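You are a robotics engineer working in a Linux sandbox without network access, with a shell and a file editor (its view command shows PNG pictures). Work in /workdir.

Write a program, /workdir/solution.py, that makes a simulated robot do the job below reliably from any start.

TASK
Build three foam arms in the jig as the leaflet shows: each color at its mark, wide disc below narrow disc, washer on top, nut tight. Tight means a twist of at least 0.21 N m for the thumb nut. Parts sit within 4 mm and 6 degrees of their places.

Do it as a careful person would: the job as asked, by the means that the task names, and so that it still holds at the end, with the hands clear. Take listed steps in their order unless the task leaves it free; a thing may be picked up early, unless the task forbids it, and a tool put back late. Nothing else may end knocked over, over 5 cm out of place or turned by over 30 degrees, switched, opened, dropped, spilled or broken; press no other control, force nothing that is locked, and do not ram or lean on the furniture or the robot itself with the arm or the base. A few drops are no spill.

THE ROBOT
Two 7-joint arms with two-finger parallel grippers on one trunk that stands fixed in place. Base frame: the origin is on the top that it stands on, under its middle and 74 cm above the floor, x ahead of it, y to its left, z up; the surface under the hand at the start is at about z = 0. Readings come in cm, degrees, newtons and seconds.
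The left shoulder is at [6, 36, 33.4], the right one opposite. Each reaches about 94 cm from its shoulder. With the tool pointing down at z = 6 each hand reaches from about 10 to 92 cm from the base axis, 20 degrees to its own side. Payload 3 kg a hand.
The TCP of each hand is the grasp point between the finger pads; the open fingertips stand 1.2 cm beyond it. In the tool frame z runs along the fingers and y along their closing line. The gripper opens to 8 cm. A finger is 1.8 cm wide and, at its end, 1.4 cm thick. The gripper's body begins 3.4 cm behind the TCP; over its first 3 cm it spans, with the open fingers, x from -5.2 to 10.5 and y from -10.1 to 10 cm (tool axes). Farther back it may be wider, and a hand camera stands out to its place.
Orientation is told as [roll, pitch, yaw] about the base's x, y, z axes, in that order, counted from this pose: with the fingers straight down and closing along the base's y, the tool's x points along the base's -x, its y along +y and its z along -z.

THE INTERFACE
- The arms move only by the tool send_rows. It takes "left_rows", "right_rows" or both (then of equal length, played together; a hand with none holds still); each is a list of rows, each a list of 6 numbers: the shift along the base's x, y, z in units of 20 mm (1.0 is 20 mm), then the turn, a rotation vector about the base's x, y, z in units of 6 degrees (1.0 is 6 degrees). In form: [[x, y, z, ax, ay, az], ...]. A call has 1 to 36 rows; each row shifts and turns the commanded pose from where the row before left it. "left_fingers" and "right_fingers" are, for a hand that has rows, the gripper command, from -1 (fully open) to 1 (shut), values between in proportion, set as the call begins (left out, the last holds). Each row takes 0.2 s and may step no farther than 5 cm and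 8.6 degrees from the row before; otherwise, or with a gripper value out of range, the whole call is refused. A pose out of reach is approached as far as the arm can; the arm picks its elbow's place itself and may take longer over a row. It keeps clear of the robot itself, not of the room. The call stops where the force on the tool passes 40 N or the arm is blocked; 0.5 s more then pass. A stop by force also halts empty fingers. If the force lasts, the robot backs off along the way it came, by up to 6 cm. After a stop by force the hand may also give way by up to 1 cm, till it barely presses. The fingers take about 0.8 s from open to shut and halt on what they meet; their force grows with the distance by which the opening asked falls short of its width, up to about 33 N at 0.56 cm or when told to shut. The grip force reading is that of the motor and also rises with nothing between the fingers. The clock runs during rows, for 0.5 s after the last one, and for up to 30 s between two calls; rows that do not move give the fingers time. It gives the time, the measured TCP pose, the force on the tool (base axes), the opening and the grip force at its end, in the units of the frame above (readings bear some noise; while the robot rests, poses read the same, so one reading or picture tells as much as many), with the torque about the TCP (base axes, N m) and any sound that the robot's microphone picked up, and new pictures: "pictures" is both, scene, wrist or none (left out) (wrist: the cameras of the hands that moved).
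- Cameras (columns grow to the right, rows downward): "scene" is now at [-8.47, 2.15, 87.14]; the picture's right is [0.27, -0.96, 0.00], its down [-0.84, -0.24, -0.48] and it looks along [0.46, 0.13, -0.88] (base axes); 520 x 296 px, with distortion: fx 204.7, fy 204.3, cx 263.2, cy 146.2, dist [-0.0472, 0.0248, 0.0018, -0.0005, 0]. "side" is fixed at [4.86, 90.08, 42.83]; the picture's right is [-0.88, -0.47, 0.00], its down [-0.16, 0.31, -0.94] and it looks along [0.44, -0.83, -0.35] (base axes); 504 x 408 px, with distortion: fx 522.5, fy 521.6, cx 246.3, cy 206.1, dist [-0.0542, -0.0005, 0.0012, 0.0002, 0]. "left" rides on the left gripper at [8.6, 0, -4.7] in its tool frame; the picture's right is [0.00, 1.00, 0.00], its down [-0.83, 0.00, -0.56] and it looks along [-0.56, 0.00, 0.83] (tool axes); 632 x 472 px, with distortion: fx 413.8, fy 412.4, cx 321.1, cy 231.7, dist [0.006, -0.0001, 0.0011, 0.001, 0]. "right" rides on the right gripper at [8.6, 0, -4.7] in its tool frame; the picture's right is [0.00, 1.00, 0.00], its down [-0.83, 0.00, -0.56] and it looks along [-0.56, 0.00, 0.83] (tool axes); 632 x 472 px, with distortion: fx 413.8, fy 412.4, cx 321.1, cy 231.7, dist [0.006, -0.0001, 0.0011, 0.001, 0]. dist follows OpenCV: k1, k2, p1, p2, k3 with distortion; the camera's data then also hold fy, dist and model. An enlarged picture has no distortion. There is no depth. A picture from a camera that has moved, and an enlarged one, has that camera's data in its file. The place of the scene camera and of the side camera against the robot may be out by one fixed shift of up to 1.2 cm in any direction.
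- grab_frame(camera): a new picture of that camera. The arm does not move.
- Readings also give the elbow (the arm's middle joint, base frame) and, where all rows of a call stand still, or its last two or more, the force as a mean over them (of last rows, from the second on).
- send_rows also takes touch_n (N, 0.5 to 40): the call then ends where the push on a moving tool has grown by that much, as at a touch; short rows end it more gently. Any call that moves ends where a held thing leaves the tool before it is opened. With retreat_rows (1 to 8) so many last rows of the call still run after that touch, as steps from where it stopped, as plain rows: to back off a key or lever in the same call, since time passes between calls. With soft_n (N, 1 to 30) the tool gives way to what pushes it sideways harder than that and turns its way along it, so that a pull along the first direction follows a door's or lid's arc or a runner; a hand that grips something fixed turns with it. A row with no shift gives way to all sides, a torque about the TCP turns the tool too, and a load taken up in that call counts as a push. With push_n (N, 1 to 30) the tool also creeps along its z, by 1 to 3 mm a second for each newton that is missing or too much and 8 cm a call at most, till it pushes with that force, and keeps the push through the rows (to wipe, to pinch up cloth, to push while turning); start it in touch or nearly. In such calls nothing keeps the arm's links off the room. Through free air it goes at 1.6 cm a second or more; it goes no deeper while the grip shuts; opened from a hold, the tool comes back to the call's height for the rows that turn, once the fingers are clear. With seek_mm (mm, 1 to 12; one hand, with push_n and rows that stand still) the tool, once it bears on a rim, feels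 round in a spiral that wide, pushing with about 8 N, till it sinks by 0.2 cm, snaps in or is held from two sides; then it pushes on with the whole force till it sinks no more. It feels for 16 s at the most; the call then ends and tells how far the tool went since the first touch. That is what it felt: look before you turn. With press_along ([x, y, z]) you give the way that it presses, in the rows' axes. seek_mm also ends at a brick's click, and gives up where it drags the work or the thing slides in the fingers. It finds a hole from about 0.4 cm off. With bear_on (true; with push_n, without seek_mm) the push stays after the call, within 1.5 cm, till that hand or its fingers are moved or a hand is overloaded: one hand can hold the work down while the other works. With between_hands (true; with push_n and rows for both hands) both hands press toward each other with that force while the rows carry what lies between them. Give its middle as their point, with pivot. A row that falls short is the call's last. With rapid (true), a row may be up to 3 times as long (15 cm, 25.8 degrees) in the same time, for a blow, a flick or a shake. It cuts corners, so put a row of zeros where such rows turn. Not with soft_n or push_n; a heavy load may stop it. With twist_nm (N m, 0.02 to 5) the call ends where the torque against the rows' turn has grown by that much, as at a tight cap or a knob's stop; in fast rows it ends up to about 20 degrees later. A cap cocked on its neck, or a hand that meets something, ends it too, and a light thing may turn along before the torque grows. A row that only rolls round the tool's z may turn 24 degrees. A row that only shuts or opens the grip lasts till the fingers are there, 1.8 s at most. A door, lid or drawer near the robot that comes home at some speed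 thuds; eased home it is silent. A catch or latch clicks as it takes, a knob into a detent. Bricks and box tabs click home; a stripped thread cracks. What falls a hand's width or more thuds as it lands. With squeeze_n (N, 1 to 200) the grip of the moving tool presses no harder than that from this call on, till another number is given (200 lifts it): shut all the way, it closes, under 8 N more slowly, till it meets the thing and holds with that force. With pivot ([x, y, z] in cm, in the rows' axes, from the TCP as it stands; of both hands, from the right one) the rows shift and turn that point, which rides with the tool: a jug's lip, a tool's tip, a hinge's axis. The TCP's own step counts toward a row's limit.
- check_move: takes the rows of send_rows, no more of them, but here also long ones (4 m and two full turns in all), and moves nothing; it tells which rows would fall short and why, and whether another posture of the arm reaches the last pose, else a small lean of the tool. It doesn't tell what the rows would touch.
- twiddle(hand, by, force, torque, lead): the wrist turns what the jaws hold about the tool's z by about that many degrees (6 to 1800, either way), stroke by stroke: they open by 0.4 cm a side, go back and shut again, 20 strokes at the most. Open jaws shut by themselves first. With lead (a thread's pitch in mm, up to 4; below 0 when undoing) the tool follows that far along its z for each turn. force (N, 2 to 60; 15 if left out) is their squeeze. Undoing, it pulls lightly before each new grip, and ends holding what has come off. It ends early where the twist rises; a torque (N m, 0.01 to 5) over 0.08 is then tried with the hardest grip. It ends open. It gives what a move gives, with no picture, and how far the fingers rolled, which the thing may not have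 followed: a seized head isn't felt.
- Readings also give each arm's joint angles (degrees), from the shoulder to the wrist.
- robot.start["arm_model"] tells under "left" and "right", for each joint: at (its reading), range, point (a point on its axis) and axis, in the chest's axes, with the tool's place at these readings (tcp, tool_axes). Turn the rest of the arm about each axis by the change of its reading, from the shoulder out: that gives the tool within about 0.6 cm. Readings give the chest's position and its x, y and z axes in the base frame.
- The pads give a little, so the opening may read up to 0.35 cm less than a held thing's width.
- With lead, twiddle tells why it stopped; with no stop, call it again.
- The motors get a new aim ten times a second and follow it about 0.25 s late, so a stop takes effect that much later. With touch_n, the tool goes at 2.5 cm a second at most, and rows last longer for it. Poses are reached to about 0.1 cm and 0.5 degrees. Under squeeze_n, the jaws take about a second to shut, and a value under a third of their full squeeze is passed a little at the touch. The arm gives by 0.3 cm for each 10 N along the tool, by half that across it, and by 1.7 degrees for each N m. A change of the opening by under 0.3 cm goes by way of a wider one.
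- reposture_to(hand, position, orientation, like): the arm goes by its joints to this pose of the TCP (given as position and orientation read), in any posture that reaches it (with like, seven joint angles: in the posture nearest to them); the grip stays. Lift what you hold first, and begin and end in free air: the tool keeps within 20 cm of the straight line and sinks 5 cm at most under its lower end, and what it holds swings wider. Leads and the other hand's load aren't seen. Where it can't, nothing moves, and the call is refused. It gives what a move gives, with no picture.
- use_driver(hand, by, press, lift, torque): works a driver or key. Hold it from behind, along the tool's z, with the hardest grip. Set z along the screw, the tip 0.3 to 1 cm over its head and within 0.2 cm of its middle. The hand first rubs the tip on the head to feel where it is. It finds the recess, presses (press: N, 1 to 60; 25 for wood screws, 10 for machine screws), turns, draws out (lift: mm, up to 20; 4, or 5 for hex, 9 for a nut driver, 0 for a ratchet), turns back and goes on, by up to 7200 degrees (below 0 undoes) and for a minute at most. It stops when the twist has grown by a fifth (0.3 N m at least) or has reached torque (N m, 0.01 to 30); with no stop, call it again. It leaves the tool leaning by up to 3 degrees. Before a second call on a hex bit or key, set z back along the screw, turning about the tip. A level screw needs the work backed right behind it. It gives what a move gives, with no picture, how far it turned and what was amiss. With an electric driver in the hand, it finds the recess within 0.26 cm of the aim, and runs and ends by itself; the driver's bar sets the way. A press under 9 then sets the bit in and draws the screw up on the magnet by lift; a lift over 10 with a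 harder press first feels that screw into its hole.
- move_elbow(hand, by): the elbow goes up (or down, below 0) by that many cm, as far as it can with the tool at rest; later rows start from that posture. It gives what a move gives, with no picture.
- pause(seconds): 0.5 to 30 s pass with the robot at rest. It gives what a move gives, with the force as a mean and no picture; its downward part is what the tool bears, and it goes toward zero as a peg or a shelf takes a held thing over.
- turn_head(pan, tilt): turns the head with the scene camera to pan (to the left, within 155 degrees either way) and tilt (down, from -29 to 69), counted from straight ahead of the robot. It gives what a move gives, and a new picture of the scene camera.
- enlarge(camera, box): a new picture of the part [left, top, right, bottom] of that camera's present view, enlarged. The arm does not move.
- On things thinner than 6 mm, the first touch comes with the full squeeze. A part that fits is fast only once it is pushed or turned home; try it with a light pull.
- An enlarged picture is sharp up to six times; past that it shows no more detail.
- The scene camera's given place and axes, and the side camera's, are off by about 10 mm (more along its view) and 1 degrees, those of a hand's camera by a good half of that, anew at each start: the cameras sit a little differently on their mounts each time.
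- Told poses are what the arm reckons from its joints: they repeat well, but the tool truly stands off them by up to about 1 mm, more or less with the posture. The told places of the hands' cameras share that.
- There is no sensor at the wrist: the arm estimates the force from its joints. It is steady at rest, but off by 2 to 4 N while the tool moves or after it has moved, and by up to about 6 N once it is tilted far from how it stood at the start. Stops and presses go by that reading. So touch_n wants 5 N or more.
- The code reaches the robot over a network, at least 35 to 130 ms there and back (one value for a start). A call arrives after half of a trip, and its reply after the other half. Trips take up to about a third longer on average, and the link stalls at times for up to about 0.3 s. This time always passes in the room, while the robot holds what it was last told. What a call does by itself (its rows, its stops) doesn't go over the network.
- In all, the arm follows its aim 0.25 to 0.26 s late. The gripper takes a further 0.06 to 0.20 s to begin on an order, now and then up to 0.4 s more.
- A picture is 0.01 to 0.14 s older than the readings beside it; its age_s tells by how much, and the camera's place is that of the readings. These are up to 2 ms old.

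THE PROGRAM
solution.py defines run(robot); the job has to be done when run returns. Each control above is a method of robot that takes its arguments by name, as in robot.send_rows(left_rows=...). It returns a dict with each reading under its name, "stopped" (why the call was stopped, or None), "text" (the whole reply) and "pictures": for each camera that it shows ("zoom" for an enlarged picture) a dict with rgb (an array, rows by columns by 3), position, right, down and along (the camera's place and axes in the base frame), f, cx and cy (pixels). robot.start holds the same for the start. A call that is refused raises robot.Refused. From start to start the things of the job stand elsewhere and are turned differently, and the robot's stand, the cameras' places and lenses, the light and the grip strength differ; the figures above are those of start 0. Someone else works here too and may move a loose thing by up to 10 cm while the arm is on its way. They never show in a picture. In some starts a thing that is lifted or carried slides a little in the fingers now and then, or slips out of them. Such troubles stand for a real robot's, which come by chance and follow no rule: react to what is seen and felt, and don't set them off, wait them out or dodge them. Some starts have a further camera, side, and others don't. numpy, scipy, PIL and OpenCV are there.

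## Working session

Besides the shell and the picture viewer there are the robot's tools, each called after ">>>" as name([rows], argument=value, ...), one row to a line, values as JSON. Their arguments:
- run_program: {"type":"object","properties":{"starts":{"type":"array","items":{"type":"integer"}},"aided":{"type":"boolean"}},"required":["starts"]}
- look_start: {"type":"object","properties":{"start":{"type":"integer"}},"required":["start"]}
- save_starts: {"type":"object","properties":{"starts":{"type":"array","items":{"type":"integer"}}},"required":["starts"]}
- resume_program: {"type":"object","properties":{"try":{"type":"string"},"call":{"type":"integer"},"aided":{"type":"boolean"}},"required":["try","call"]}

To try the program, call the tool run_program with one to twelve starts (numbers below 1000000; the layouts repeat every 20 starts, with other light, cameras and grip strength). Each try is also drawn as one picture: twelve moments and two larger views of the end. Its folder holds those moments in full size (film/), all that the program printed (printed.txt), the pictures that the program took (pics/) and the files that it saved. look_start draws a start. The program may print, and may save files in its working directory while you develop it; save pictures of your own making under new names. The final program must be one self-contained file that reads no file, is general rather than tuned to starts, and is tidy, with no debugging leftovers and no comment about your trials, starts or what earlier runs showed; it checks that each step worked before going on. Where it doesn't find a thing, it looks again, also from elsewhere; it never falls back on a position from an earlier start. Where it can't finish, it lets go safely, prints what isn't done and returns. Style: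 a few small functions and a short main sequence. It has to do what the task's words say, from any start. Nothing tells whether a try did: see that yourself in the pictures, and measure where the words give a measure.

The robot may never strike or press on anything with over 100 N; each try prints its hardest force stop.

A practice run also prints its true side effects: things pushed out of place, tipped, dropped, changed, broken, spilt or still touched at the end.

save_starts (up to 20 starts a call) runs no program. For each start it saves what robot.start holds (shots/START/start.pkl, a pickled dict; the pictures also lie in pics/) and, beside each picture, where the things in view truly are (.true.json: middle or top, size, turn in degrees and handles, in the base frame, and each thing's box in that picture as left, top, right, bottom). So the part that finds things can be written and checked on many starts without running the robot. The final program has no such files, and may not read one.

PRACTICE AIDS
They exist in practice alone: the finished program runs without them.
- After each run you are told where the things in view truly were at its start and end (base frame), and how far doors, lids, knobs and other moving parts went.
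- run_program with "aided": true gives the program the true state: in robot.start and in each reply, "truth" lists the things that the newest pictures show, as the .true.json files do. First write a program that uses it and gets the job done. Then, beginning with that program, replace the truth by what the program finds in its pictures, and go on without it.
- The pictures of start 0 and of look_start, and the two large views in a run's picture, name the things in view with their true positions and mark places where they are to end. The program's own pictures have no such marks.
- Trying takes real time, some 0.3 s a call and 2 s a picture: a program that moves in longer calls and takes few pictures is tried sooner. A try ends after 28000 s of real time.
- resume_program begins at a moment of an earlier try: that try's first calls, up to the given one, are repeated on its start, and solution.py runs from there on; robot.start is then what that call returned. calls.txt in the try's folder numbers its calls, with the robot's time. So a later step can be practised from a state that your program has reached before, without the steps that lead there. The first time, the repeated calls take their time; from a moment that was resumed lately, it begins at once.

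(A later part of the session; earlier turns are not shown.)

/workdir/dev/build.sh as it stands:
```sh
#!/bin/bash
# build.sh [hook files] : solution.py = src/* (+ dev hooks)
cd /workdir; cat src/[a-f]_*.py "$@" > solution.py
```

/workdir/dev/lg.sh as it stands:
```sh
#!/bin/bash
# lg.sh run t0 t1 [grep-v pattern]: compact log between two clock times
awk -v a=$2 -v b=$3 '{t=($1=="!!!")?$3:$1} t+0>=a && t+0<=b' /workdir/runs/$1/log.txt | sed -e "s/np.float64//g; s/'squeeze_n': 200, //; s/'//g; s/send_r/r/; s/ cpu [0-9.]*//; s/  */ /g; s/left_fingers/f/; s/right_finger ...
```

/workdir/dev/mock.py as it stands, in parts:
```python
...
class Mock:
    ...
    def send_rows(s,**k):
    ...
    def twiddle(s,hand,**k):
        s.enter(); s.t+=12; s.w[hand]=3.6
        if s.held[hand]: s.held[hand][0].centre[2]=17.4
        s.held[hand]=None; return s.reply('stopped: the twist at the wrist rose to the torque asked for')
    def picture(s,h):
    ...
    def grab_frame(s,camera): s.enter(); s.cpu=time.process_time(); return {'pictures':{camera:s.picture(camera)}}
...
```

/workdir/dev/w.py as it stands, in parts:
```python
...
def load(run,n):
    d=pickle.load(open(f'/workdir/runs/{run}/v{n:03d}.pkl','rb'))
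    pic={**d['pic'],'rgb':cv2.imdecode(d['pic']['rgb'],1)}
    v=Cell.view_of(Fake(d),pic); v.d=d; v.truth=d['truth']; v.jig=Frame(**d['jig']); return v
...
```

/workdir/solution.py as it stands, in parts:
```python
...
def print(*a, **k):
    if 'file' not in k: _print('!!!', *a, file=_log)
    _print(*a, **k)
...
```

>>> run_program(starts=[72,73,74,75,76,77,78,79,80,81,82,83])

```text
start 72: the program ran to its end; ended at 830 s after 546 calls; force stops 0; side effects: none; picture: runs/022_start72/film.png
truly, at the start (base frame, cm): arm spindle middle [24.0, 20.0, 3.6], turned 89.0 degrees; wide green foam disc middle [21.7, -36.7, 2.5], turned -62.0 degrees; narrow green foam disc middle [48.6, -22.2, 2.5], turned -164.0 degrees; thick washer middle [48.3, 29.5, 1.6], turned 100.0 degrees; arm spindle middle [30.5, 20.0, 3.6], turned 89.0 degrees; wide blue foam disc middle [37.3, -22.6, 2.5], turned 85.0 degrees; narrow blue foam disc middle [43.0, -33.9, 2.5], turned -172.0 degrees; thick washer middle [44.8, 19.8, 1.6], turned -136.0 degrees; arm spindle middle [37.0, 20.0, 3.6], turned 89.0 degrees; wide pink foam disc middle [33.1, -39.5, 2.5], turned 15.0 degrees; narrow pink foam disc middle [30.3, -27.5, 2.5], turned -42.0 degrees; thick washer middle [44.3, 7.0, 1.6], turned 14.0 degrees; thumb nut middle [25.1, 4.5, 1.9], turned -93.0 degrees; thumb nut middle [27.0, -5.8, 1.9], turned -38.0 degrees; thumb nut middle [24.0, -19.1, 1.9], turned -37.0 degrees; foam arm leaflet middle [63.0, -5.0, 13.3], turned -90.0 degrees
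truly, at the end (base frame, cm): arm spindle middle [36.0, -14.0, 10.0], turned 89.0 degrees; wide green foam disc middle [36.0, 4.0, 12.1], turned -79.0 degrees; narrow green foam disc middle [36.0, 4.0, 14.6], turned -109.0 degrees; thick washer middle [35.9, -5.0, 16.3], turned 19.0 degrees; arm spindle middle [36.0, -5.0, 10.0], turned 87.0 degrees; wide blue foam disc middle [35.9, -5.0, 12.1], turned 81.0 degrees; narrow blue foam disc middle [36.0, -5.0, 14.6], turned -161.0 degrees; thick washer middle [36.0, 4.0, 16.3], turned 173.0 degrees; arm spindle middle [36.0, 4.0, 10.0], turned 89.0 degrees; wide pink foam disc middle [36.0, -14.0, 12.1], turned -15.0 degrees; narrow pink foam disc middle [35.9, -14.0, 14.6], turned -45.0 degrees; thick washer middle [36.0, -14.0, 16.3], turned -3.0 degrees; thumb nut middle [36.0, -5.0, 17.4], turned 70.0 degrees; thumb nut middle [36.0, -14.0, 17.4], turned 157.0 degrees; thumb nut middle [36.0, 4.0, 17.4], turned -177.0 degrees

start 73: the program ran to its end; ended at 874 s after 546 calls; force stops 0; side effects: none; picture: runs/022_start73/film.png
truly, at the start (base frame, cm): arm spindle middle [24.0, 30.0, 3.6], turned 89.0 degrees; wide green foam disc middle [23.6, -27.1, 2.5], turned 79.0 degrees; narrow green foam disc middle [44.6, -9.3, 2.5], turned 10.0 degrees; thick washer middle [55.9, 31.6, 0.4], turned 164.0 degrees; arm spindle middle [30.5, 30.0, 3.6], turned 89.0 degrees; wide blue foam disc middle [35.0, -14.5, 2.5], turned -90.0 degrees; narrow blue foam disc middle [50.6, -28.0, 2.5], turned -161.0 degrees; thick washer middle [49.2, 28.5, 1.6], turned -108.0 degrees; arm spindle middle [37.0, 30.0, 3.6], turned 89.0 degrees; wide pink foam disc middle [34.8, -27.9, 2.5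], turned 39.0 degrees; narrow pink foam disc middle [25.1, -12.7, 2.5], turned -130.0 degrees; thick washer middle [43.6, 16.0, 1.6], turned -5.0 degrees; thumb nut middle [24.4, 10.0, 1.9], turned -14.0 degrees; thumb nut middle [26.3, -1.5, 1.9], turned 53.0 degrees; thumb nut middle [26.1, -6.6, 1.9], turned 18.0 degrees; foam arm leaflet middle [63.0, 5.0, 13.3], turned -90.0 degrees
truly, at the end (base frame, cm): arm spindle middle [36.0, -4.0, 10.0], turned 89.0 degrees; wide green foam disc middle [36.0, 14.0, 12.1], turned 47.0 degrees; narrow green foam disc middle [36.0, 13.9, 14.6], turned -23.0 degrees; thick washer middle [36.0, 5.0, 16.3], turned 84.0 degrees; arm spindle middle [36.0, 5.0, 10.0], turned 87.0 degrees; wide blue foam disc middle [36.1, 5.0, 12.1], turned -64.0 degrees; narrow blue foam disc middle [36.1, 5.0, 14.6], turned -180.0 degrees; thick washer middle [36.0, 14.0, 16.3], turned -155.0 degrees; arm spindle middle [36.0, 14.0, 10.0], turned 88.0 degrees; wide pink foam disc middle [35.9, -4.0, 12.1], turned 96.0 degrees; narrow pink foam disc middle [35.9, -4.0, 14.6], turned -118.0 degrees; thick washer middle [35.9, -4.0, 16.3], turned -22.0 degrees; thumb nut middle [36.0, 14.0, 17.4], turned -154.0 degrees; thumb nut middle [36.0, 5.0, 17.4], turned -125.0 degrees; thumb nut middle [36.0, -4.0, 17.4], turned -178.0 degrees

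start 74: the program ran to its end; ended at 984 s after 475 calls; force stops 0; side effects: none; picture: runs/022_start74/film.png
truly, at the start (base frame, cm): arm spindle middle [24.0, 30.0, 3.6], turned 89.0 degrees; wide green foam disc middle [24.4, -29.3, 2.5], turned 83.0 degrees; narrow green foam disc middle [45.2, -7.2, 2.5], turned -76.0 degrees; thick washer middle [42.7, 38.5, 1.6], turned -18.0 degrees; arm spindle middle [30.5, 30.0, 3.6], turned 89.0 degrees; wide blue foam disc middle [35.0, -14.5, 2.5], turned -90.0 degrees; narrow blue foam disc middle [42.1, -23.3, 2.5], turned 147.0 degrees; thick washer middle [50.2, 27.9, 1.6], turned -84.0 degrees; arm spindle middle [37.0, 30.0, 3.6], turned 89.0 degrees; wide pink foam disc middle [34.1, -29.1, 2.5], turned 26.0 degrees; narrow pink foam disc middle [23.5, -11.4, 2.5], turned -156.0 degrees; thick washer middle [43.9, 21.7, 1.6], turned -107.0 degrees; thumb nut middle [24.8, 18.5, 1.9], turned -73.0 degrees; thumb nut middle [24.0, 5.0, 1.9], turned -90.0 degrees; thumb nut middle [22.2, 0.4, 1.9], turned -35.0 degrees; foam arm leaflet middle [63.0, 5.0, 13.3], turned -90.0 degrees
truly, at the end (base frame, cm): arm spindle middle [36.0, -4.0, 10.0], turned 90.0 degrees; wide green foam disc middle [35.9, 14.0, 12.1], turned 30.0 degrees; narrow green foam disc middle [35.9, 14.1, 14.6], turned -82.0 degrees; thick washer middle [36.0, -4.0, 16.3], turned -123.0 degrees; arm spindle middle [36.0, 14.0, 10.0], turned 87.0 degrees; wide blue foam disc middle [36.0, 5.0, 12.2], turned -90.0 degrees; narrow blue foam disc middle [35.9, 5.0, 14.7], turned 118.0 degrees; thick washer middle [35.9, 14.0, 16.3], turned -92.0 degrees; arm spindle middle [36.0, 5.0, 10.0], turned 91.0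 degrees; wide pink foam disc middle [35.9, -4.0, 12.2], turned 25.0 degrees; narrow pink foam disc middle [35.9, -4.0, 14.7], turned -141.0 degrees; thick washer middle [35.9, 5.0, 16.3], turned -167.0 degrees; thumb nut middle [36.0, 14.0, 17.4], turned 100.0 degrees; thumb nut middle [24.0, 5.0, 1.9], turned -90.0 degrees; thumb nut middle [22.2, 0.4, 1.9], turned -35.0 degrees
At 740 s: the nut did not come tight.
At 980 s: the nut did not come tight.
Not done: green nut, blue nut, pink nut

start 75: the program ran to its end; ended at 873 s after 555 calls; force stops 0; side effects: none; picture: runs/022_start75/film.png
truly, at the start (base frame, cm): arm spindle middle [24.0, 30.0, 3.6], turned 89.0 degrees; wide green foam disc middle [25.7, -29.4, 2.5], turned 67.0 degrees; narrow green foam disc middle [47.0, -14.2, 2.5], turned 28.0 degrees; thick washer middle [56.3, 34.6, 0.4], turned -86.0 degrees; arm spindle middle [30.5, 30.0, 3.6], turned 89.0 degrees; wide blue foam disc middle [36.3, -14.9, 2.5], turned -74.0 degrees; narrow blue foam disc middle [48.8, -28.3, 2.5], turned -118.0 degrees; thick washer middle [43.0, 26.9, 1.6], turned -162.0 degrees; arm spindle middle [37.0, 30.0, 3.6], turned 89.0 degrees; wide pink foam disc middle [34.9, -26.3, 2.5], turned -179.0 degrees; narrow pink foam disc middle [23.0, -15.7, 2.5], turned 140.0 degrees; thick washer middle [45.3, 18.3, 1.6], turned -52.0 degrees; thumb nut middle [21.9, 14.8, 1.9], turned 15.0 degrees; thumb nut middle [23.5, 2.2, 1.9], turned 35.0 degrees; thumb nut middle [24.0, -9.0, 1.9], turned 166.0 degrees; foam arm leaflet middle [63.6, 6.7, 13.3], turned -91.0 degrees
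truly, at the end (base frame, cm): arm spindle middle [36.0, -4.0, 10.0], turned 88.0 degrees; wide green foam disc middle [36.0, 14.0, 12.1], turned 6.0 degrees; narrow green foam disc middle [36.0, 14.0, 14.6], turned 72.0 degrees; thick washer middle [36.1, 14.0, 16.3], turned -86.0 degrees; arm spindle middle [36.0, 5.0, 10.0], turned 87.0 degrees; wide blue foam disc middle [36.0, 5.0, 12.1], turned -93.0 degrees; narrow blue foam disc middle [36.0, 5.0, 14.6], turned -166.0 degrees; thick washer middle [36.0, 5.0, 16.3], turned 133.0 degrees; arm spindle middle [36.0, 14.0, 10.0], turned 90.0 degrees; wide pink foam disc middle [36.0, -4.0, 12.1], turned -137.0 degrees; narrow pink foam disc middle [36.0, -4.0, 14.6], turned 136.0 degrees; thick washer middle [36.0, -4.0, 16.3], turned -161.0 degrees; thumb nut middle [36.0, -4.0, 17.4], turned -2.0 degrees; thumb nut middle [36.0, 5.0, 17.4], turned -174.0 degrees; thumb nut middle [36.0, 14.0, 17.4], turned 46.0 degrees

start 76: the program ran to its end; ended at 899 s after 582 calls; force stops 0; side effects: none; picture: runs/022_start76/film.png
truly, at the start (base frame, cm): arm spindle middle [24.0, 30.0, 3.6], turned 89.0 degrees; wide green foam disc middle [24.1, -32.6, 1.9], turned -127.0 degrees; narrow green foam disc middle [47.7, -18.0, 2.5], turned 162.0 degrees; thick washer middle [42.1, 37.4, 1.6], turned -30.0 degrees; arm spindle middle [30.5, 30.0, 3.6], turned 89.0 degrees; wide blue foam disc middle [37.7, -13.4, 2.5], turned 98.0 degrees; narrow blue foam disc middle [49.3, -27.0, 2.5], turned 175.0 degrees; thick washer middle [45.5, 28.4, 1.6], turned -90.0 degrees; arm spindle middle [37.0, 30.0, 3.6], turned 89.0 degrees; wide pink foam disc middle [35.8, -32.3, 1.8],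 turned 3.0 degrees; narrow pink foam disc middle [31.2, -13.5, 2.5], turned -112.0 degrees; thick washer middle [48.8, 15.6, 1.6], turned 106.0 degrees; thumb nut middle [26.4, 11.8, 1.9], turned -22.0 degrees; thumb nut middle [21.3, 4.6, 1.9], turned 19.0 degrees; thumb nut middle [22.1, -11.1, 1.9], turned -56.0 degrees; foam arm leaflet middle [63.6, 2.3, 13.3], turned -90.0 degrees
truly, at the end (base frame, cm): arm spindle middle [36.0, -4.0, 10.0], turned 89.0 degrees; wide green foam disc middle [36.0, 14.0, 12.1], turned -133.0 degrees; narrow green foam disc middle [36.0, 14.1, 14.6], turned -127.0 degrees; thick washer middle [36.0, 5.0, 16.3], turned -46.0 degrees; arm spindle middle [36.0, 5.0, 10.0], turned 91.0 degrees; wide blue foam disc middle [36.0, 5.0, 12.1], turned 86.0 degrees; narrow blue foam disc middle [36.0, 5.0, 14.6], turned -154.0 degrees; thick washer middle [36.0, 14.0, 16.3], turned -139.0 degrees; arm spindle middle [36.0, 14.0, 10.0], turned 88.0 degrees; wide pink foam disc middle [36.0, -4.0, 12.1], turned -30.0 degrees; narrow pink foam disc middle [36.1, -3.9, 14.6], turned -102.0 degrees; thick washer middle [36.0, -3.9, 16.3], turned 60.0 degrees; thumb nut middle [36.0, 5.0, 17.4], turned 175.0 degrees; thumb nut middle [36.0, -4.0, 17.4], turned 141.0 degrees; thumb nut middle [36.0, 14.0, 17.4], turned 96.0 degrees
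At 233 s: the wide blue disc is no longer where it was.

start 77: the program ran to its end; ended at 894 s after 585 calls; force stops 0; side effects: none; picture: runs/022_start77/film.png
truly, at the start (base frame, cm): arm spindle middle [24.0, 40.0, 3.6], turned 89.0 degrees; wide green foam disc middle [22.5, -21.2, 2.1], turned -165.0 degrees; narrow green foam disc middle [44.1, 1.1, 2.5], turned -156.0 degrees; thick washer middle [43.3, 44.0, 1.6], turned 20.0 degrees; arm spindle middle [30.5, 40.0, 3.6], turned 89.0 degrees; wide blue foam disc middle [35.0, -4.5, 2.5], turned -90.0 degrees; narrow blue foam disc middle [51.3, -13.3, 2.5], turned 19.0 degrees; thick washer middle [47.1, 36.7, 1.6], turned 26.0 degrees; arm spindle middle [37.0, 40.0, 3.6], turned 89.0 degrees; wide pink foam disc middle [33.6, -19.9, 2.5], turned -19.0 degrees; narrow pink foam disc middle [23.4, -7.3, 2.5], turned 110.0 degrees; thick washer middle [45.5, 31.8, 1.6], turned -90.0 degrees; thumb nut middle [22.1, 25.9, 1.9], turned 40.0 degrees; thumb nut middle [24.0, 15.0, 1.9], turned -90.0 degrees; thumb nut middle [24.0, 7.5, 1.9], turned -90.0 degrees; foam arm leaflet middle [63.0, 15.0, 13.3], turned -90.0 degrees
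truly, at the end (base frame, cm): arm spindle middle [36.0, 6.0, 10.0], turned 89.0 degrees; wide green foam disc middle [36.0, 24.0, 12.1], turned 128.0 degrees; narrow green foam disc middle [36.0, 24.0, 14.6], turned -180.0 degrees; thick washer middle [36.0, 15.0, 16.3], turned -72.0 degrees; arm spindle middle [36.0, 24.0, 10.0], turned 88.0 degrees; wide blue foam disc middle [36.0, 15.0, 12.1], turned -77.0 degrees; narrow blue foam disc middle [36.0, 15.0, 14.6], turned 63.0 degrees; thick washer middle [36.0, 6.0, 16.3], turned -84.0 degrees; arm spindle middle [36.0, 15.0, 10.0], turned 90.0 degrees; wide pink foam disc middle [36.0, 6.0, 12.1], turned 22.0 degrees; narrow pink foam disc middle [36.0, 6.0, 14.6], turned 120.0 degrees; thick washer middle [36.0, 24.0, 16.3], turned -54.0 degrees; thumb nut middle [36.0, 6.0, 17.4], turned 114.0 degrees; thumb nut middle [36.0, 24.0, 17.4], turned 74.0 degrees; thumb nut middle [36.0, 15.0, 17.4], turned 76.0 degrees
At 141 s: reposture_to was refused: it found no way there; nothing moved.
At 302 s: the narrow blue disc is no longer where it was.
At 311 s: the narrow blue disc is no longer where it was.

start 78: the program ran to its end; ended at 917 s after 595 calls; force stops 0; side effects: none; picture: runs/022_start78/film.png
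truly, at the start (base frame, cm): arm spindle middle [24.0, 25.0, 3.6], turned 89.0 degrees; wide green foam disc middle [25.7, -34.0, 2.5], turned 71.0 degrees; narrow green foam disc middle [47.3, -18.2, 2.5], turned 56.0 degrees; thick washer middle [48.5, 30.8, 1.6], turned 129.0 degrees; arm spindle middle [30.5, 25.0, 3.6], turned 89.0 degrees; wide blue foam disc middle [33.6, -21.6, 2.5], turned -64.0 degrees; narrow blue foam disc middle [43.3, -32.8, 2.5], turned 43.0 degrees; thick washer middle [45.5, 23.4, 1.6], turned -90.0 degrees; arm spindle middle [37.0, 25.0, 3.6], turned 89.0 degrees; wide pink foam disc middle [35.0, -29.0, 2.5], turned -90.0 degrees; narrow pink foam disc middle [22.9, -20.1, 2.5], turned -121.0 degrees; thick washer middle [43.1, 18.2, 1.6], turned 31.0 degrees; thumb nut middle [25.6, 4.9, 1.9], turned 37.0 degrees; thumb nut middle [24.0, 0.0, 1.9], turned -90.0 degrees; thumb nut middle [22.4, -8.2, 1.9], turned 175.0 degrees; foam arm leaflet middle [63.0, 0.0, 13.3], turned -90.0 degrees
truly, at the end (base frame, cm): arm spindle middle [36.0, -9.0, 10.0], turned 90.0 degrees; wide green foam disc middle [36.0, 9.0, 12.1], turned 52.0 degrees; narrow green foam disc middle [36.0, 9.0, 14.6], turned 82.0 degrees; thick washer middle [36.0, 0.0, 16.3], turned 121.0 degrees; arm spindle middle [36.0, 0.0, 10.0], turned 88.0 degrees; wide blue foam disc middle [36.0, 0.0, 12.1], turned -71.0 degrees; narrow blue foam disc middle [36.0, 0.0, 14.6], turned -11.0 degrees; thick washer middle [36.0, 9.0, 16.3], turned -86.0 degrees; arm spindle middle [36.0, 9.0, 10.0], turned 88.0 degrees; wide pink foam disc middle [36.0, -9.0, 12.1], turned -124.0 degrees; narrow pink foam disc middle [36.0, -9.0, 14.6], turned -49.0 degrees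; thick washer middle [36.0, -9.0, 16.3], turned -30.0 degrees; thumb nut middle [36.0, 0.0, 17.4], turned -113.0 degrees; thumb nut middle [36.0, 9.0, 17.4], turned 164.0 degrees; thumb nut middle [36.0, -9.0, 17.4], turned -124.0 degrees

start 79: the program ran to its end; ended at 899 s after 589 calls; force stops 0; side effects: none; picture: runs/022_start79/film.png
truly, at the start (base frame, cm): arm spindle middle [24.0, 30.0, 3.6], turned 89.0 degrees; wide green foam disc middle [29.7, -30.7, 2.3], turned 36.0 degrees; narrow green foam disc middle [47.5, -17.0, 2.5], turned 5.0 degrees; thick washer middle [47.1, 38.3, 1.6], turned 99.0 degrees; arm spindle middle [30.5, 30.0, 3.6], turned 89.0 degrees; wide blue foam disc middle [33.5, -16.2, 2.5], turned 1.0 degrees; narrow blue foam disc middle [47.5, -32.7, 1.3], turned 38.0 degrees; thick washer middle [52.4, 29.7, 1.4], turned -90.0 degrees; arm spindle middle [37.0, 30.0, 3.6], turned 89.0 degrees; wide pink foam disc middle [38.9, -24.4, 2.5], turned 0.0 degrees; narrow pink foam disc middle [25.5, -9.6, 2.5], turned -107.0 degrees; thick washer middle [43.1, 14.9, 1.6], turned -27.0 degrees; thumb nut middle [25.8, 10.1, 1.9], turned -112.0 degrees; thumb nut middle [27.0, 4.4, 1.9], turned -148.0 degrees; thumb nut middle [21.7, -3.4, 1.9], turned -83.0 degrees; foam arm leaflet middle [63.0, 5.0, 13.3], turned -90.0 degrees
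truly, at the end (base frame, cm): arm spindle middle [36.0, -4.0, 10.0], turned 87.0 degrees; wide green foam disc middle [36.0, 14.0, 12.1], turned 3.0 degrees; narrow green foam disc middle [36.0, 13.9, 14.6], turned 75.0 degrees; thick washer middle [35.9, 13.9, 16.3], turned 27.0 degrees; arm spindle middle [36.0, 5.0, 10.0], turned 89.0 degrees; wide blue foam disc middle [36.0, 5.0, 12.1], turned -4.0 degrees; narrow blue foam disc middle [36.0, 5.0, 14.6], turned -42.0 degrees; thick washer middle [35.9, -4.0, 16.3], turned 148.0 degrees; arm spindle middle [36.0, 14.0, 10.0], turned 88.0 degrees; wide pink foam disc middle [36.0, -4.0, 12.1], turned 40.0 degrees; narrow pink foam disc middle [36.0, -4.0, 14.6], turned -110.0 degrees; thick washer middle [36.0, 5.0, 16.3], turned -39.0 degrees; thumb nut middle [36.0, 14.0, 17.4], turned 118.0 degrees; thumb nut middle [36.0, 5.0, 17.4], turned 68.0 degrees; thumb nut middle [36.0, -4.0, 17.4], turned 98.0 degrees
At 382 s: the washer is no longer where it was.

start 80: the program ran to its end; ended at 877 s after 548 calls; force stops 0; side effects: none; picture: runs/022_start80/film.png
truly, at the start (base frame, cm): arm spindle middle [24.0, 35.0, 3.6], turned 89.0 degrees; wide green foam disc middle [27.2, -22.8, 2.5], turned 94.0 degrees; narrow green foam disc middle [44.0, -12.2, 2.5], turned 88.0 degrees; thick washer middle [55.0, 42.7, 0.4], turned -134.0 degrees; arm spindle middle [30.5, 35.0, 3.6], turned 89.0 degrees; wide blue foam disc middle [35.0, -9.5, 2.5], turned -90.0 degrees; narrow blue foam disc middle [49.1, -26.7, 1.9], turned -4.0 degrees; thick washer middle [46.9, 30.7, 1.6], turned 31.0 degrees; arm spindle middle [37.0, 35.0, 3.6], turned 89.0 degrees; wide pink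 foam disc middle [34.0, -23.4, 2.5], turned 92.0 degrees; narrow pink foam disc middle [28.7, -8.6, 2.5], turned -164.0 degrees; thick washer middle [49.0, 25.7, 1.6], turned 178.0 degrees; thumb nut middle [26.2, 22.2, 1.9], turned -73.0 degrees; thumb nut middle [27.3, 4.2, 1.9], turned -32.0 degrees; thumb nut middle [22.4, -0.3, 1.9], turned -176.0 degrees; foam arm leaflet middle [63.0, 10.0, 13.3], turned -90.0 degrees
truly, at the end (base frame, cm): arm spindle middle [36.0, 1.0, 10.0], turned 90.0 degrees; wide green foam disc middle [35.9, 19.0, 12.1], turned 93.0 degrees; narrow green foam disc middle [35.9, 19.0, 14.6], turned 88.0 degrees; thick washer middle [36.0, 10.0, 16.3], turned -138.0 degrees; arm spindle middle [36.0, 19.0, 10.0], turned 90.0 degrees; wide blue foam disc middle [35.9, 10.0, 12.1], turned -94.0 degrees; narrow blue foam disc middle [35.9, 10.1, 14.6], turned 82.0 degrees; thick washer middle [36.0, 19.0, 16.3], turned 30.0 degrees; arm spindle middle [36.0, 10.0, 10.0], turned 89.0 degrees; wide pink foam disc middle [36.0, 1.0, 12.1], turned 74.0 degrees; narrow pink foam disc middle [36.0, 1.0, 14.6], turned -136.0 degrees; thick washer middle [36.0, 1.0, 16.3], turned 73.0 degrees; thumb nut middle [36.0, 19.0, 17.4], turned 119.0 degrees; thumb nut middle [36.0, 1.0, 17.4], turned 161.0 degrees; thumb nut middle [36.0, 10.0, 17.4], turned 1.0 degrees

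start 81: the program ran to its end; ended at 832 s after 552 calls; force stops 0; side effects: none; picture: runs/022_start81/film.png
truly, at the start (base frame, cm): arm spindle middle [24.0, 30.0, 3.6], turned 89.0 degrees; wide green foam disc middle [23.1, -26.0, 2.5], turned -35.0 degrees; narrow green foam disc middle [45.0, -14.5, 2.5], turned -90.0 degrees; thick washer middle [49.2, 34.1, 1.6], turned -16.0 degrees; arm spindle middle [30.5, 30.0, 3.6], turned 89.0 degrees; wide blue foam disc middle [36.2, -13.4, 2.5], turned 73.0 degrees; narrow blue foam disc middle [40.5, -32.9, 1.3], turned -31.0 degrees; thick washer middle [45.5, 28.4, 1.6], turned -90.0 degrees; arm spindle middle [37.0, 30.0, 3.6], turned 89.0 degrees; wide pink foam disc middle [35.0, -24.0, 2.5], turned -90.0 degrees; narrow pink foam disc middle [25.9, -17.8, 2.5], turned 8.0 degrees; thick washer middle [46.9, 13.8, 1.6], turned 155.0 degrees; thumb nut middle [21.9, 10.7, 1.9], turned -166.0 degrees; thumb nut middle [24.0, 5.0, 1.9], turned -90.0 degrees; thumb nut middle [23.7, -9.1, 1.9], turned -106.0 degrees; foam arm leaflet middle [63.2, 5.7, 13.3], turned -89.0 degrees
truly, at the end (base frame, cm): arm spindle middle [36.0, -4.0, 10.0], turned 89.0 degrees; wide green foam disc middle [36.0, 14.0, 12.1], turned -85.0 degrees; narrow green foam disc middle [36.0, 14.0, 14.6], turned -109.0 degrees; thick washer middle [36.0, 5.0, 16.3], turned -21.0 degrees; arm spindle middle [36.0, 14.0, 10.0], turned 89.0 degrees; wide blue foam disc middle [36.0, 5.1, 12.1], turned 82.0 degrees; narrow blue foam disc middle [36.0, 5.0, 14.6], turned 69.0 degrees; thick washer middle [36.0, 14.0, 16.3], turned -139.0 degrees; arm spindle middle [36.0, 5.0, 10.0], turned 88.0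 degrees; wide pink foam disc middle [36.0, -4.1, 12.1], turned -50.0 degrees; narrow pink foam disc middle [36.0, -4.1, 14.6], turned 33.0 degrees; thick washer middle [36.0, -4.1, 16.3], turned 117.0 degrees; thumb nut middle [36.0, -4.0, 17.4], turned -61.0 degrees; thumb nut middle [36.0, 5.0, 17.4], turned -30.0 degrees; thumb nut middle [36.0, 14.0, 17.4], turned 19.0 degrees

start 82: the program ran to its end; ended at 944 s after 621 calls; force stops 0; side effects: none; picture: runs/022_start82/film.png
truly, at the start (base frame, cm): arm spindle middle [19.0, 25.0, 3.6], turned 89.0 degrees; wide green foam disc middle [23.0, -38.4, 1.3], turned 67.0 degrees; narrow green foam disc middle [43.4, -16.2, 2.5], turned 151.0 degrees; thick washer middle [41.9, 33.4, 1.6], turned -75.0 degrees; arm spindle middle [25.5, 25.0, 3.6], turned 89.0 degrees; wide blue foam disc middle [32.7, -21.8, 2.5], turned -172.0 degrees; narrow blue foam disc middle [42.5, -26.8, 2.5], turned -132.0 degrees; thick washer middle [38.0, 26.6, 1.6], turned 14.0 degrees; arm spindle middle [32.0, 25.0, 3.6], turned 89.0 degrees; wide pink foam disc middle [28.2, -30.9, 2.5], turned -4.0 degrees; narrow pink foam disc middle [23.0, -19.9, 2.5], turned -14.0 degrees; thick washer middle [42.1, 10.0, 1.6], turned 4.0 degrees; thumb nut middle [19.0, 7.5, 1.9], turned -90.0 degrees; thumb nut middle [16.8, 2.0, 1.9], turned 54.0 degrees; thumb nut middle [19.8, -12.3, 1.9], turned 21.0 degrees; foam arm leaflet middle [58.2, 2.3, 13.3], turned -91.0 degrees
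truly, at the end (base frame, cm): arm spindle middle [31.0, 0.0, 10.0], turned 89.0 degrees; wide green foam disc middle [31.0, 9.0, 12.1], turned 124.0 degrees; narrow green foam disc middle [31.0, 9.0, 14.6], turned 102.0 degrees; thick washer middle [31.0, 9.0, 16.3], turned -153.0 degrees; arm spindle middle [31.0, 9.0, 10.0], turned 88.0 degrees; wide blue foam disc middle [31.0, 0.0, 12.1], turned 157.0 degrees; narrow blue foam disc middle [31.0, 0.1, 14.6], turned -135.0 degrees; thick washer middle [31.0, -9.0, 16.3], turned 13.0 degrees; arm spindle middle [31.0, -9.0, 10.0], turned 89.0 degrees; wide pink foam disc middle [31.0, -9.0, 12.1], turned -24.0 degrees; narrow pink foam disc middle [31.0, -9.0, 14.6], turned 13.0 degrees; thick washer middle [31.0, 0.1, 16.3], turned -57.0 degrees; thumb nut middle [31.0, 9.0, 17.4], turned -88.0 degrees; thumb nut middle [31.0, -9.0, 17.4], turned 64.0 degrees; thumb nut middle [31.0, 0.0, 17.4], turned 19.0 degrees
At 596 s: the nut lay badly in the fingers.
At 793 s: the nut lay badly in the fingers.

start 83: the program ran to its end; ended at 901 s after 553 calls; force stops 0; side effects: none; picture: runs/022_start83/film.png
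truly, at the start (base frame, cm): arm spindle middle [24.0, 25.0, 3.6], turned 89.0 degrees; wide green foam disc middle [23.9, -32.0, 2.5], turned -112.0 degrees; narrow green foam disc middle [47.5, -22.2, 2.5], turned -136.0 degrees; thick washer middle [48.7, 24.7, 1.6], turned -127.0 degrees; arm spindle middle [30.5, 25.0, 3.6], turned 89.0 degrees; wide blue foam disc middle [31.9, -17.5, 2.5], turned -90.0 degrees; narrow blue foam disc middle [46.3, -37.0, 1.8], turned 152.0 degrees; thick washer middle [42.2, 23.0, 1.6], turned 123.0 degrees; arm spindle middle [37.0, 25.0, 3.6], turned 89.0 degrees; wide pink foam disc middle [34.8, -36.9, 1.9], turned -88.0 degrees; narrow pink foam disc middle [23.1, -19.8, 2.5], turned -76.0 degrees; thick washer middle [49.5, 14.9, 1.6], turned 17.0 degrees; thumb nut middle [23.5, 10.6, 1.9], turned 71.0 degrees; thumb nut middle [26.4, 5.3, 1.9], turned 97.0 degrees; thumb nut middle [27.3, -7.1, 1.9], turned 134.0 degrees; foam arm leaflet middle [63.7, -2.0, 13.3], turned -90.0 degrees
truly, at the end (base frame, cm): arm spindle middle [36.0, -9.0, 10.0], turned 88.0 degrees; wide green foam disc middle [36.0, 9.0, 12.1], turned -115.0 degrees; narrow green foam disc middle [36.0, 9.0, 14.6], turned -63.0 degrees; thick washer middle [36.0, 9.0, 16.3], turned -129.0 degrees; arm spindle middle [36.0, 9.0, 10.0], turned 88.0 degrees; wide blue foam disc middle [36.0, 0.0, 12.1], turned -78.0 degrees; narrow blue foam disc middle [36.0, 0.0, 14.6], turned -108.0 degrees; thick washer middle [36.1, 0.1, 16.3], turned 60.0 degrees; arm spindle middle [36.0, 0.0, 10.0], turned 88.0 degrees; wide pink foam disc middle [36.0, -9.0, 12.1], turned -46.0 degrees; narrow pink foam disc middle [36.0, -9.0, 14.6], turned -94.0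 degrees; thick washer middle [36.0, -9.0, 16.3], turned 14.0 degrees; thumb nut middle [36.0, -9.0, 17.4], turned -142.0 degrees; thumb nut middle [36.0, 9.0, 17.4], turned 107.0 degrees; thumb nut middle [36.0, 0.0, 17.4], turned 144.0 degrees
```

```bash
cd /workdir; W=190 bash dev/lg.sh 022_start74 470 990 | grep -E "twiddl|!!!|sight|====" | sed 's/{by: 150, force: 33, torque: 0.33, lead: 1.25}//' | cut -c1-190 | head -40; grep -H twiddl runs/022_start*/log.txt | sed -E 's/runs.022_start//; s/.log.txt.*fingers rolled: / /; s/stopped: the twist at the wrist rose to the torque asked for/S/; s/\.0 strokes: /\//' | awk '{if($1!=p) printf "\n%s:",$1; p=$1; $1=""; printf "%s",$0}'
```

```text
 529.4 #406 twiddl r 0  [35.87, 13.95, 18.22] F [0.2, 0.2, 1.8] Mz 0.14 w 4.21 fingers rolled: 56.0 strokes: 2 stopped: the twist at the wrist r
 558.4 #409 twiddl r 0  [35.83, 14.01, 18.22] F [1.5, 0.5, 0.3] Mz 0.01 w 4.26 fingers rolled: 150.0 strokes: 4
 578.7 #412 twiddl r 0  [35.77, 13.99, 18.19] F [-0.1, -1.3, 1.5] Mz 0.01 w 4.24 fingers rolled: 150.0 strokes: 3
 605.2 #415 twiddl r 0  [35.93, 14.05, 18.11] F [0.4, 0.1, -1.2] Mz 0.07 w 4.24 fingers rolled: 150.0 strokes: 3
 631.5 #418 twiddl r 0  [35.88, 14.03, 18.24] F [0.8, -0.4, -0.2] Mz 0.12 w 4.24 fingers rolled: 150.0 strokes: 3
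 649.9 #421 twiddl r 0  [35.89, 14.04, 18.14] F [2.0, -1.2, -0.9] Mz 0.16 w 4.24 fingers rolled: 150.0 strokes: 2
 676.0 #424 twiddl r 0  [35.84, 14.04, 18.21] F [1.7, 0.6, -0.4] Mz 0.08 w 4.24 fingers rolled: 150.0 strokes: 3
 694.9 #427 twiddl r 0  [35.96, 14.07, 18.26] F [1.3, -1.2, -0.2] Mz 0.07 w 4.24 fingers rolled: 150.0 strokes: 2
 713.3 #430 twiddl r 0  [35.91, 14.02, 18.18] F [-0.6, -1.3, -0.3] Mz 0.07 w 4.24 fingers rolled: 150.0 strokes: 2
 739.8 #433 twiddl r 0  [35.86, 13.92, 18.23] F [0.8, -1.4, -0.4] Mz 0.23 w 4.24 fingers rolled: 150.0 strokes: 3
!!! At 740 s: the nut did not come tight.
 741.9 ===== green nut call 435
 741.9 sight_stack v146 narrow green disc [35.77 14.14 14.71] tilt 0.0 sh 0.66 off [-0.12 0.1 0. ]
 741.9 sight_stack v146 nut [35.81 14.11 17.45] tilt 0.0 sh 0.90 off [-0.08 0.07 -0.01]
 772.2 #445 twiddl r 0  [35.87, 14.0, 18.27] F [0.2, -1.7, 0.1] Mz 0.08 w 4.21 fingers rolled: 150.0 strokes: 2
 799.4 #448 twiddl r 0  [35.81, 13.94, 18.24] F [0.5, -0.9, 0.6] Mz -0.03 w 4.24 fingers rolled: 150.0 strokes: 3
 826.5 #451 twiddl r 0  [35.85, 14.04, 18.22] F [0.1, 0.0, -1.2] Mz 0.22 w 4.24 fingers rolled: 150.0 strokes: 3
 846.1 #454 twiddl r 0  [35.77, 14.03, 18.21] F [0.2, -1.3, -0.6] Mz 0.04 w 4.24 fingers rolled: 150.0 strokes: 2
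 873.3 #457 twiddl r 0  [35.83, 13.99, 18.17] F [-0.2, -1.1, 0.0] Mz 0.37 w 4.24 fingers rolled: 150.0 strokes: 3
 892.0 #460 twiddl r 0  [35.83, 14.04, 18.19] F [1.1, -0.2, 0.0] Mz 0.1 w 4.24 fingers rolled: 150.0 strokes: 2
 917.5 #463 twiddl r 0  [35.86, 14.08, 18.26] F [0.7, -1.0, 0.7] Mz 0.08 w 4.24 fingers rolled: 150.0 strokes: 3
 936.1 #466 twiddl r 0  [35.84, 14.06, 18.2] F [0.9, -2.4, 0.2] Mz 0.25 w 4.24 fingers rolled: 150.0 strokes: 2
 961.1 #469 twiddl r 0  [35.92, 14.01, 18.24] F [2.1, -1.4, 1.6] Mz 0.18 w 4.24 fingers rolled: 150.0 strokes: 3
 979.9 #472 twiddl r 0  [35.92, 14.07, 18.16] F [0.7, -2.8, 0.1] Mz 0.28 w 4.24 fingers rolled: 150.0 strokes: 2
!!! At 980 s: the nut did not come tight.

72: 17/2 S 2/2 S 17/2 S 2/2 S 150/2 28/2 S 8/2 S
73: 150/2 38/2 S 2/2 S 150/3 27/2 S 9/2 S 150/3 22/2 S 2/2 S
74: 56/2 S 150/4 150/3 150/3 150/3 150/2 150/3 150/2 150/2 150/3 150/2 150/3 150/3 150/2 150/3 150/2 150/3 150/2 150/3 150/2
75: 29/2 S 2/2 S 9/2 S 2/2 S 150/3 150/3 150/2 28/2 S 3/2 S
76: 150/2 40/3 S 11/2 S 150/3 42/2 S 32/2 S 150/2 40/3 S 11/2 S
77: 23/2 S 2/2 S 23/2 S 2/2 S 150/3 42/2 S 30/2 S
78: 11/2 S 29/2 S 12/2 S 23/2 S 150/3 62/2 S 2/2 S
79: 49/2 S 55/2 S 39/2 S 55/2 S 22/2 S 139/4 S
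80: 11/2 S 2/2 S 150/3 37/2 S 2/2 S 150/3 38/2 S 2/2 S
81: 27/2 S 27/2 S 45/2 S 2/2 S 52/2 S 2/2 S
82: 2/2 S 18/2 S 150/3 38/2 S 2/2 S 2/2 S 2/2 S
83: 2/2 S 3/2 S 150/3 22/2 S 3/2 S 150/2 150/2 150/3 11/2 S 2/2 S
```

```bash
cd /workdir && sed -n 404,410p runs/022_start74/calls.txt | cut -c1-150; grep -c heard runs/022_start74/log.txt; cat > dev/e10.py <<'EOF'
import numpy as np
def run(robot):
    h='right'; r=robot.start; log=open('log.txt','w',buffering=1)
    def rows(n,turn=0,z=0,f=None,**k):
        nonlocal r
        if f is not None: k[h+'_fingers']=1-f/4
        r=robot.send_rows(**{h+'_rows':[[0,0,z/2/n,0,0,-turn/6/n]]*n},**k); return r[h+'_moment'][2]
    def yaw():
        T=robot.grab_frame(camera=h)['truth']
        return [int(t['yaw']) for t in T if 'nut' in t['name'] and t['centre'][2]>10]
    def P(*a): print(*a,file=log)
    def stroke(squeeze,n=6,step=5):
        m0=rows(1,f=0,squeeze_n=squeeze); out=['sq',squeeze,'z',r[h+'_position'][2],'force',r[h+'_grip_force'],'w',r[h+'_grip_width'],yaw(),m0,'|']
        for _ in range(n):
            m=rows(1,step); out+=['%s/%.2f'%(yaw(),m)]
        m2=rows(1,f=4.4,squeeze_n=200); P(*out,'open',m2,'diff %.2f'%(m-m2),yaw()); rows(3,-n*step)
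    rows(1,f=4.4); P(r[h+'_position'],r[h+'_orientation'],yaw())
    stroke(200); stroke(200); stroke(200,3,4)
    for t in (0.24,0.27,0.30,0.27):
        rows(1,f=0,squeeze_n=200)
        r=robot.twiddle(hand=h,by=90,force=33,torque=t,lead=1.25)
        P('twiddle',t,[l for l in r['text'].split('\n') if 'rolled' in l or 'stopped' in l or 'heard' in l],yaw(),r[h+'_position'])
    rows(1,z=18.08-r[h+'_position'][2]); stroke(200)
    rows(1,z=18.45-r[h+'_position'][2]); stroke(200)
EOF
cp dev/e10.py solution.py
```

```text
404 513.7 s send_rows
405 514.8 s send_rows
406 529.4 s twiddle
407 530.6 s send_rows
408 531.6 s send_rows
409 558.4 s twiddle
410 559.6 s send_rows
0
```

>>> resume_program(try="022_start74", call=407, aided=true)

```text
start 74: the program ran to its end; ended at 631 s after 95 calls; force stops 0; side effects: none; picture: runs/023_start74/film.png
truly, at the start (base frame, cm): arm spindle middle [24.0, 30.0, 3.6], turned 89.0 degrees; wide green foam disc middle [24.4, -29.3, 2.5], turned 83.0 degrees; narrow green foam disc middle [45.2, -7.2, 2.5], turned -76.0 degrees; thick washer middle [42.7, 38.5, 1.6], turned -18.0 degrees; arm spindle middle [30.5, 30.0, 3.6], turned 89.0 degrees; wide blue foam disc middle [35.0, -14.5, 2.5], turned -90.0 degrees; narrow blue foam disc middle [42.1, -23.3, 2.5], turned 147.0 degrees; thick washer middle [50.2, 27.9, 1.6], turned -84.0 degrees; arm spindle middle [37.0, 30.0, 3.6], turned 89.0 degrees; wide pink foam disc middle [34.1, -29.1, 2.5], turned 26.0 degrees; narrow pink foam disc middle [23.5, -11.4, 2.5], turned -156.0 degrees; thick washer middle [43.9, 21.7, 1.6], turned -107.0 degrees; thumb nut middle [24.8, 18.5, 1.9], turned -73.0 degrees; thumb nut middle [24.0, 5.0, 1.9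], turned -90.0 degrees; thumb nut middle [22.2, 0.4, 1.9], turned -35.0 degrees; foam arm leaflet middle [63.0, 5.0, 13.3], turned -90.0 degrees
truly, at the end (base frame, cm): arm spindle middle [36.0, -4.0, 10.0], turned 90.0 degrees; wide green foam disc middle [35.9, 14.0, 12.1], turned 30.0 degrees; narrow green foam disc middle [35.9, 14.0, 14.6], turned -82.0 degrees; thick washer middle [36.0, -4.0, 16.3], turned -123.0 degrees; arm spindle middle [36.0, 14.0, 10.0], turned 87.0 degrees; wide blue foam disc middle [36.0, 5.0, 12.2], turned -90.0 degrees; narrow blue foam disc middle [35.9, 4.9, 14.7], turned 118.0 degrees; thick washer middle [35.9, 14.0, 16.3], turned -91.0 degrees; arm spindle middle [36.0, 5.0, 10.0], turned 91.0 degrees; wide pink foam disc middle [35.9, -4.0, 12.2], turned 25.0 degrees; narrow pink foam disc middle [35.9, -4.0, 14.7], turned -141.0 degrees; thick washer middle [35.9, 4.9, 16.3], turned -167.0 degrees; thumb nut middle [36.0, 14.0, 17.4], turned 107.0 degrees; thumb nut middle [24.0, 5.0, 1.9], turned -90.0 degrees; thumb nut middle [22.2, 0.4, 1.9], turned -35.0 degrees; arm jig middle [35.0, 5.0, 2.8], turned -90.0 degrees
```

```bash
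cd /workdir; bash dev/build.sh; cat runs/023_start74/log.txt | sed "s/stopped: the twist at the wrist rose to the torque asked for/STOP/"
```

```text
[35.88, 14.05, 18.2] [0.0, -0.1, 31.2] [113]
sq 200 z 18.19 force 19.9 w 2.7 [113] 0.0 | [110]/0.32 [110]/0.24 [110]/0.28 [110]/0.23 [110]/0.22 [109]/0.36 open 0.02 diff 0.34 [110]
sq 200 z 18.26 force 20.0 w 2.68 [110] 0.13 | [109]/0.26 [109]/0.27 [109]/0.17 [109]/0.10 [109]/0.12 [108]/0.52 open 0.43 diff 0.09 [109]
sq 200 z 18.25 force 19.7 w 2.68 [109] 0.12 | [108]/0.51 [108]/0.25 [108]/0.22 open 0.03 diff 0.19 [109]
twiddle 0.24 ['fingers rolled: 9.0', 'STOP'] [112] [35.93, 14.06, 18.22]
twiddle 0.27 ['fingers rolled: 12.0', 'STOP'] [110] [35.9, 14.01, 18.22]
twiddle 0.3 ['fingers rolled: 34.0', 'STOP'] [108] [35.88, 14.01, 18.21]
twiddle 0.27 ['fingers rolled: 26.0', 'STOP'] [110] [35.87, 14.03, 18.2]
sq 200 z 18.09 force 20.0 w 2.68 [110] -0.01 | [107]/0.48 [107]/0.29 [107]/0.34 [107]/0.40 [108]/0.21 [107]/0.17 open 0.1 diff 0.07 [108]
sq 200 z 18.47 force 20.1 w 2.68 [108] 0.05 | [106]/0.17 [106]/0.12 [106]/0.06 [107]/0.11 [107]/-0.01 [106]/0.30 open 0.07 diff 0.23 [107]
```

```bash
cd /workdir; cat > dev/e11.py <<'EOF'
import numpy as np, json
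def run(robot):
    h='right'; r=robot.start; log=open('log.txt','w',buffering=1)
    def rows(n,turn=0,z=0,f=None,**k):
        nonlocal r
        if f is not None: k[h+'_fingers']=1-f/4
        r=robot.send_rows(**{h+'_rows':[[0,0,z/2/n,0,0,-turn/6/n]]*n},**k); return r[h+'_moment'][2]
    def yaw():
        T=robot.grab_frame(camera=h)['truth']
        return [int(t['yaw']) for t in T if 'nut' in t['name'] and t['centre'][2]>10][0]
    def P(*a): print(*a,file=log)
    def home():
        rows(1,f=4.4); p=np.array([35.89,14.04,18.25])-r[h+'_position']; a=31-r[h+'_orientation'][2]
        n=int(abs(a)/8)+1; robot.send_rows(**{h+'_rows':[[*(p/2/n),0,0,a/6/n]]*n}); rows(1)
    D=[]
    for cycle in range(5):
        home(); rows(1,f=0,squeeze_n=200); y=yaw()
        for way in (-1,1):
            for k in range(10):
                m=rows(1,way*5); y=yaw() if k in(0,1,2,9) or way>0 and k>5 else y-way*5
                D.append((way,y,m))
        json.dump(D,open('d.json','w'))
    for n,turn in ((2,30),(6,30),(15,30),(3,69)):
        home(); rows(1,f=0); rows(3,-20); rows(1,f=4.4); rows(3,20); rows(1,f=0); a=yaw(); rows(n,turn+20 if n>3 else min(turn+20,23*n)); b=yaw(); rows(1,f=4.4)
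        P('stroke rows',n,a,'->',b,'opened',yaw())
EOF
cp dev/e11.py solution.py
```

```text
(no output)
```

>>> resume_program(try="022_start74", call=407, aided=true)

```text
start 74: the program ran to its end; ended at 687 s after 232 calls; force stops 0; side effects: none; picture: runs/024_start74/film.png
truly, at the start (base frame, cm): arm spindle middle [24.0, 30.0, 3.6], turned 89.0 degrees; wide green foam disc middle [24.4, -29.3, 2.5], turned 83.0 degrees; narrow green foam disc middle [45.2, -7.2, 2.5], turned -76.0 degrees; thick washer middle [42.7, 38.5, 1.6], turned -18.0 degrees; arm spindle middle [30.5, 30.0, 3.6], turned 89.0 degrees; wide blue foam disc middle [35.0, -14.5, 2.5], turned -90.0 degrees; narrow blue foam disc middle [42.1, -23.3, 2.5], turned 147.0 degrees; thick washer middle [50.2, 27.9, 1.6], turned -84.0 degrees; arm spindle middle [37.0, 30.0, 3.6], turned 89.0 degrees; wide pink foam disc middle [34.1, -29.1, 2.5], turned 26.0 degrees; narrow pink foam disc middle [23.5, -11.4, 2.5], turned -156.0 degrees; thick washer middle [43.9, 21.7, 1.6], turned -107.0 degrees; thumb nut middle [24.8, 18.5, 1.9], turned -73.0 degrees; thumb nut middle [24.0, 5.0, 1.9], turned -90.0 degrees; thumb nut middle [22.2, 0.4, 1.9], turned -35.0 degrees; foam arm leaflet middle [63.0, 5.0, 13.3], turned -90.0 degrees
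truly, at the end (base frame, cm): arm spindle middle [36.0, -4.0, 10.0], turned 90.0 degrees; wide green foam disc middle [35.9, 14.0, 12.1], turned 30.0 degrees; narrow green foam disc middle [35.9, 14.1, 14.6], turned -82.0 degrees; thick washer middle [36.0, -4.0, 16.3], turned -123.0 degrees; arm spindle middle [36.0, 14.0, 10.0], turned 87.0 degrees; wide blue foam disc middle [36.0, 5.0, 12.2], turned -90.0 degrees; narrow blue foam disc middle [35.9, 5.0, 14.7], turned 118.0 degrees; thick washer middle [35.9, 14.0, 16.3], turned -91.0 degrees; arm spindle middle [36.0, 5.0, 10.0], turned 91.0 degrees; wide pink foam disc middle [35.9, -4.0, 12.2], turned 25.0 degrees; narrow pink foam disc middle [35.9, -4.0, 14.7], turned -141.0 degrees; thick washer middle [35.9, 4.9, 16.3], turned -167.0 degrees; thumb nut middle [36.0, 14.0, 17.4], turned 109.0 degrees; thumb nut middle [24.0, 5.0, 1.9], turned -90.0 degrees; thumb nut middle [22.2, 0.4, 1.9], turned -35.0 degrees; arm jig middle [35.0, 5.0, 2.8], turned -90.0 degrees
```

```bash
cd /workdir; bash dev/build.sh; cat runs/024_start74/log.txt; python3 - <<'EOF'
import json,numpy as np
D=np.array(json.load(open('/workdir/runs/024_start74/d.json')))
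for c in range(5): print(D[c*20:c*20+20,1].astype(int).tolist())
for a in range(110,165,5):
    u=D[(D[:,0]>0)&(abs(D[:,1]-a)<=2.5),2]; d=D[(D[:,0]<0)&(abs(D[:,1]-a)<=2.5),2]
    print(a,len(u),'%.2f'%u.mean() if len(u) else '-',len(d),'%.2f'%d.mean() if len(d) else '-')
EOF
```

```text
stroke rows 2 124 -> 109 opened 109
stroke rows 6 123 -> 110 opened 111
stroke rows 15 123 -> 110 opened 110
stroke rows 3 124 -> 107 opened 109
[117, 117, 120, 125, 130, 135, 140, 145, 150, 155, 150, 145, 140, 135, 130, 125, 121, 117, 113, 109]
[116, 117, 120, 125, 130, 135, 140, 145, 150, 155, 150, 145, 140, 135, 130, 125, 121, 117, 112, 109]
[116, 117, 119, 124, 129, 134, 139, 144, 149, 155, 150, 145, 140, 135, 130, 125, 121, 117, 113, 109]
[116, 117, 120, 125, 130, 135, 140, 145, 150, 155, 150, 145, 140, 135, 130, 125, 121, 117, 113, 109]
[115, 117, 120, 125, 130, 135, 140, 145, 150, 155, 150, 145, 141, 136, 131, 126, 121, 117, 113, 110]
110 6 0.42 0 -
115 9 0.39 10 0.06
120 5 0.33 5 -0.16
125 5 0.28 5 -0.07
130 5 0.25 5 -0.10
135 5 0.23 5 -0.04
140 5 0.15 5 0.01
145 5 0.10 5 0.05
150 5 0.14 5 0.09
155 0 - 5 0.06
160 0 - 0 -
```

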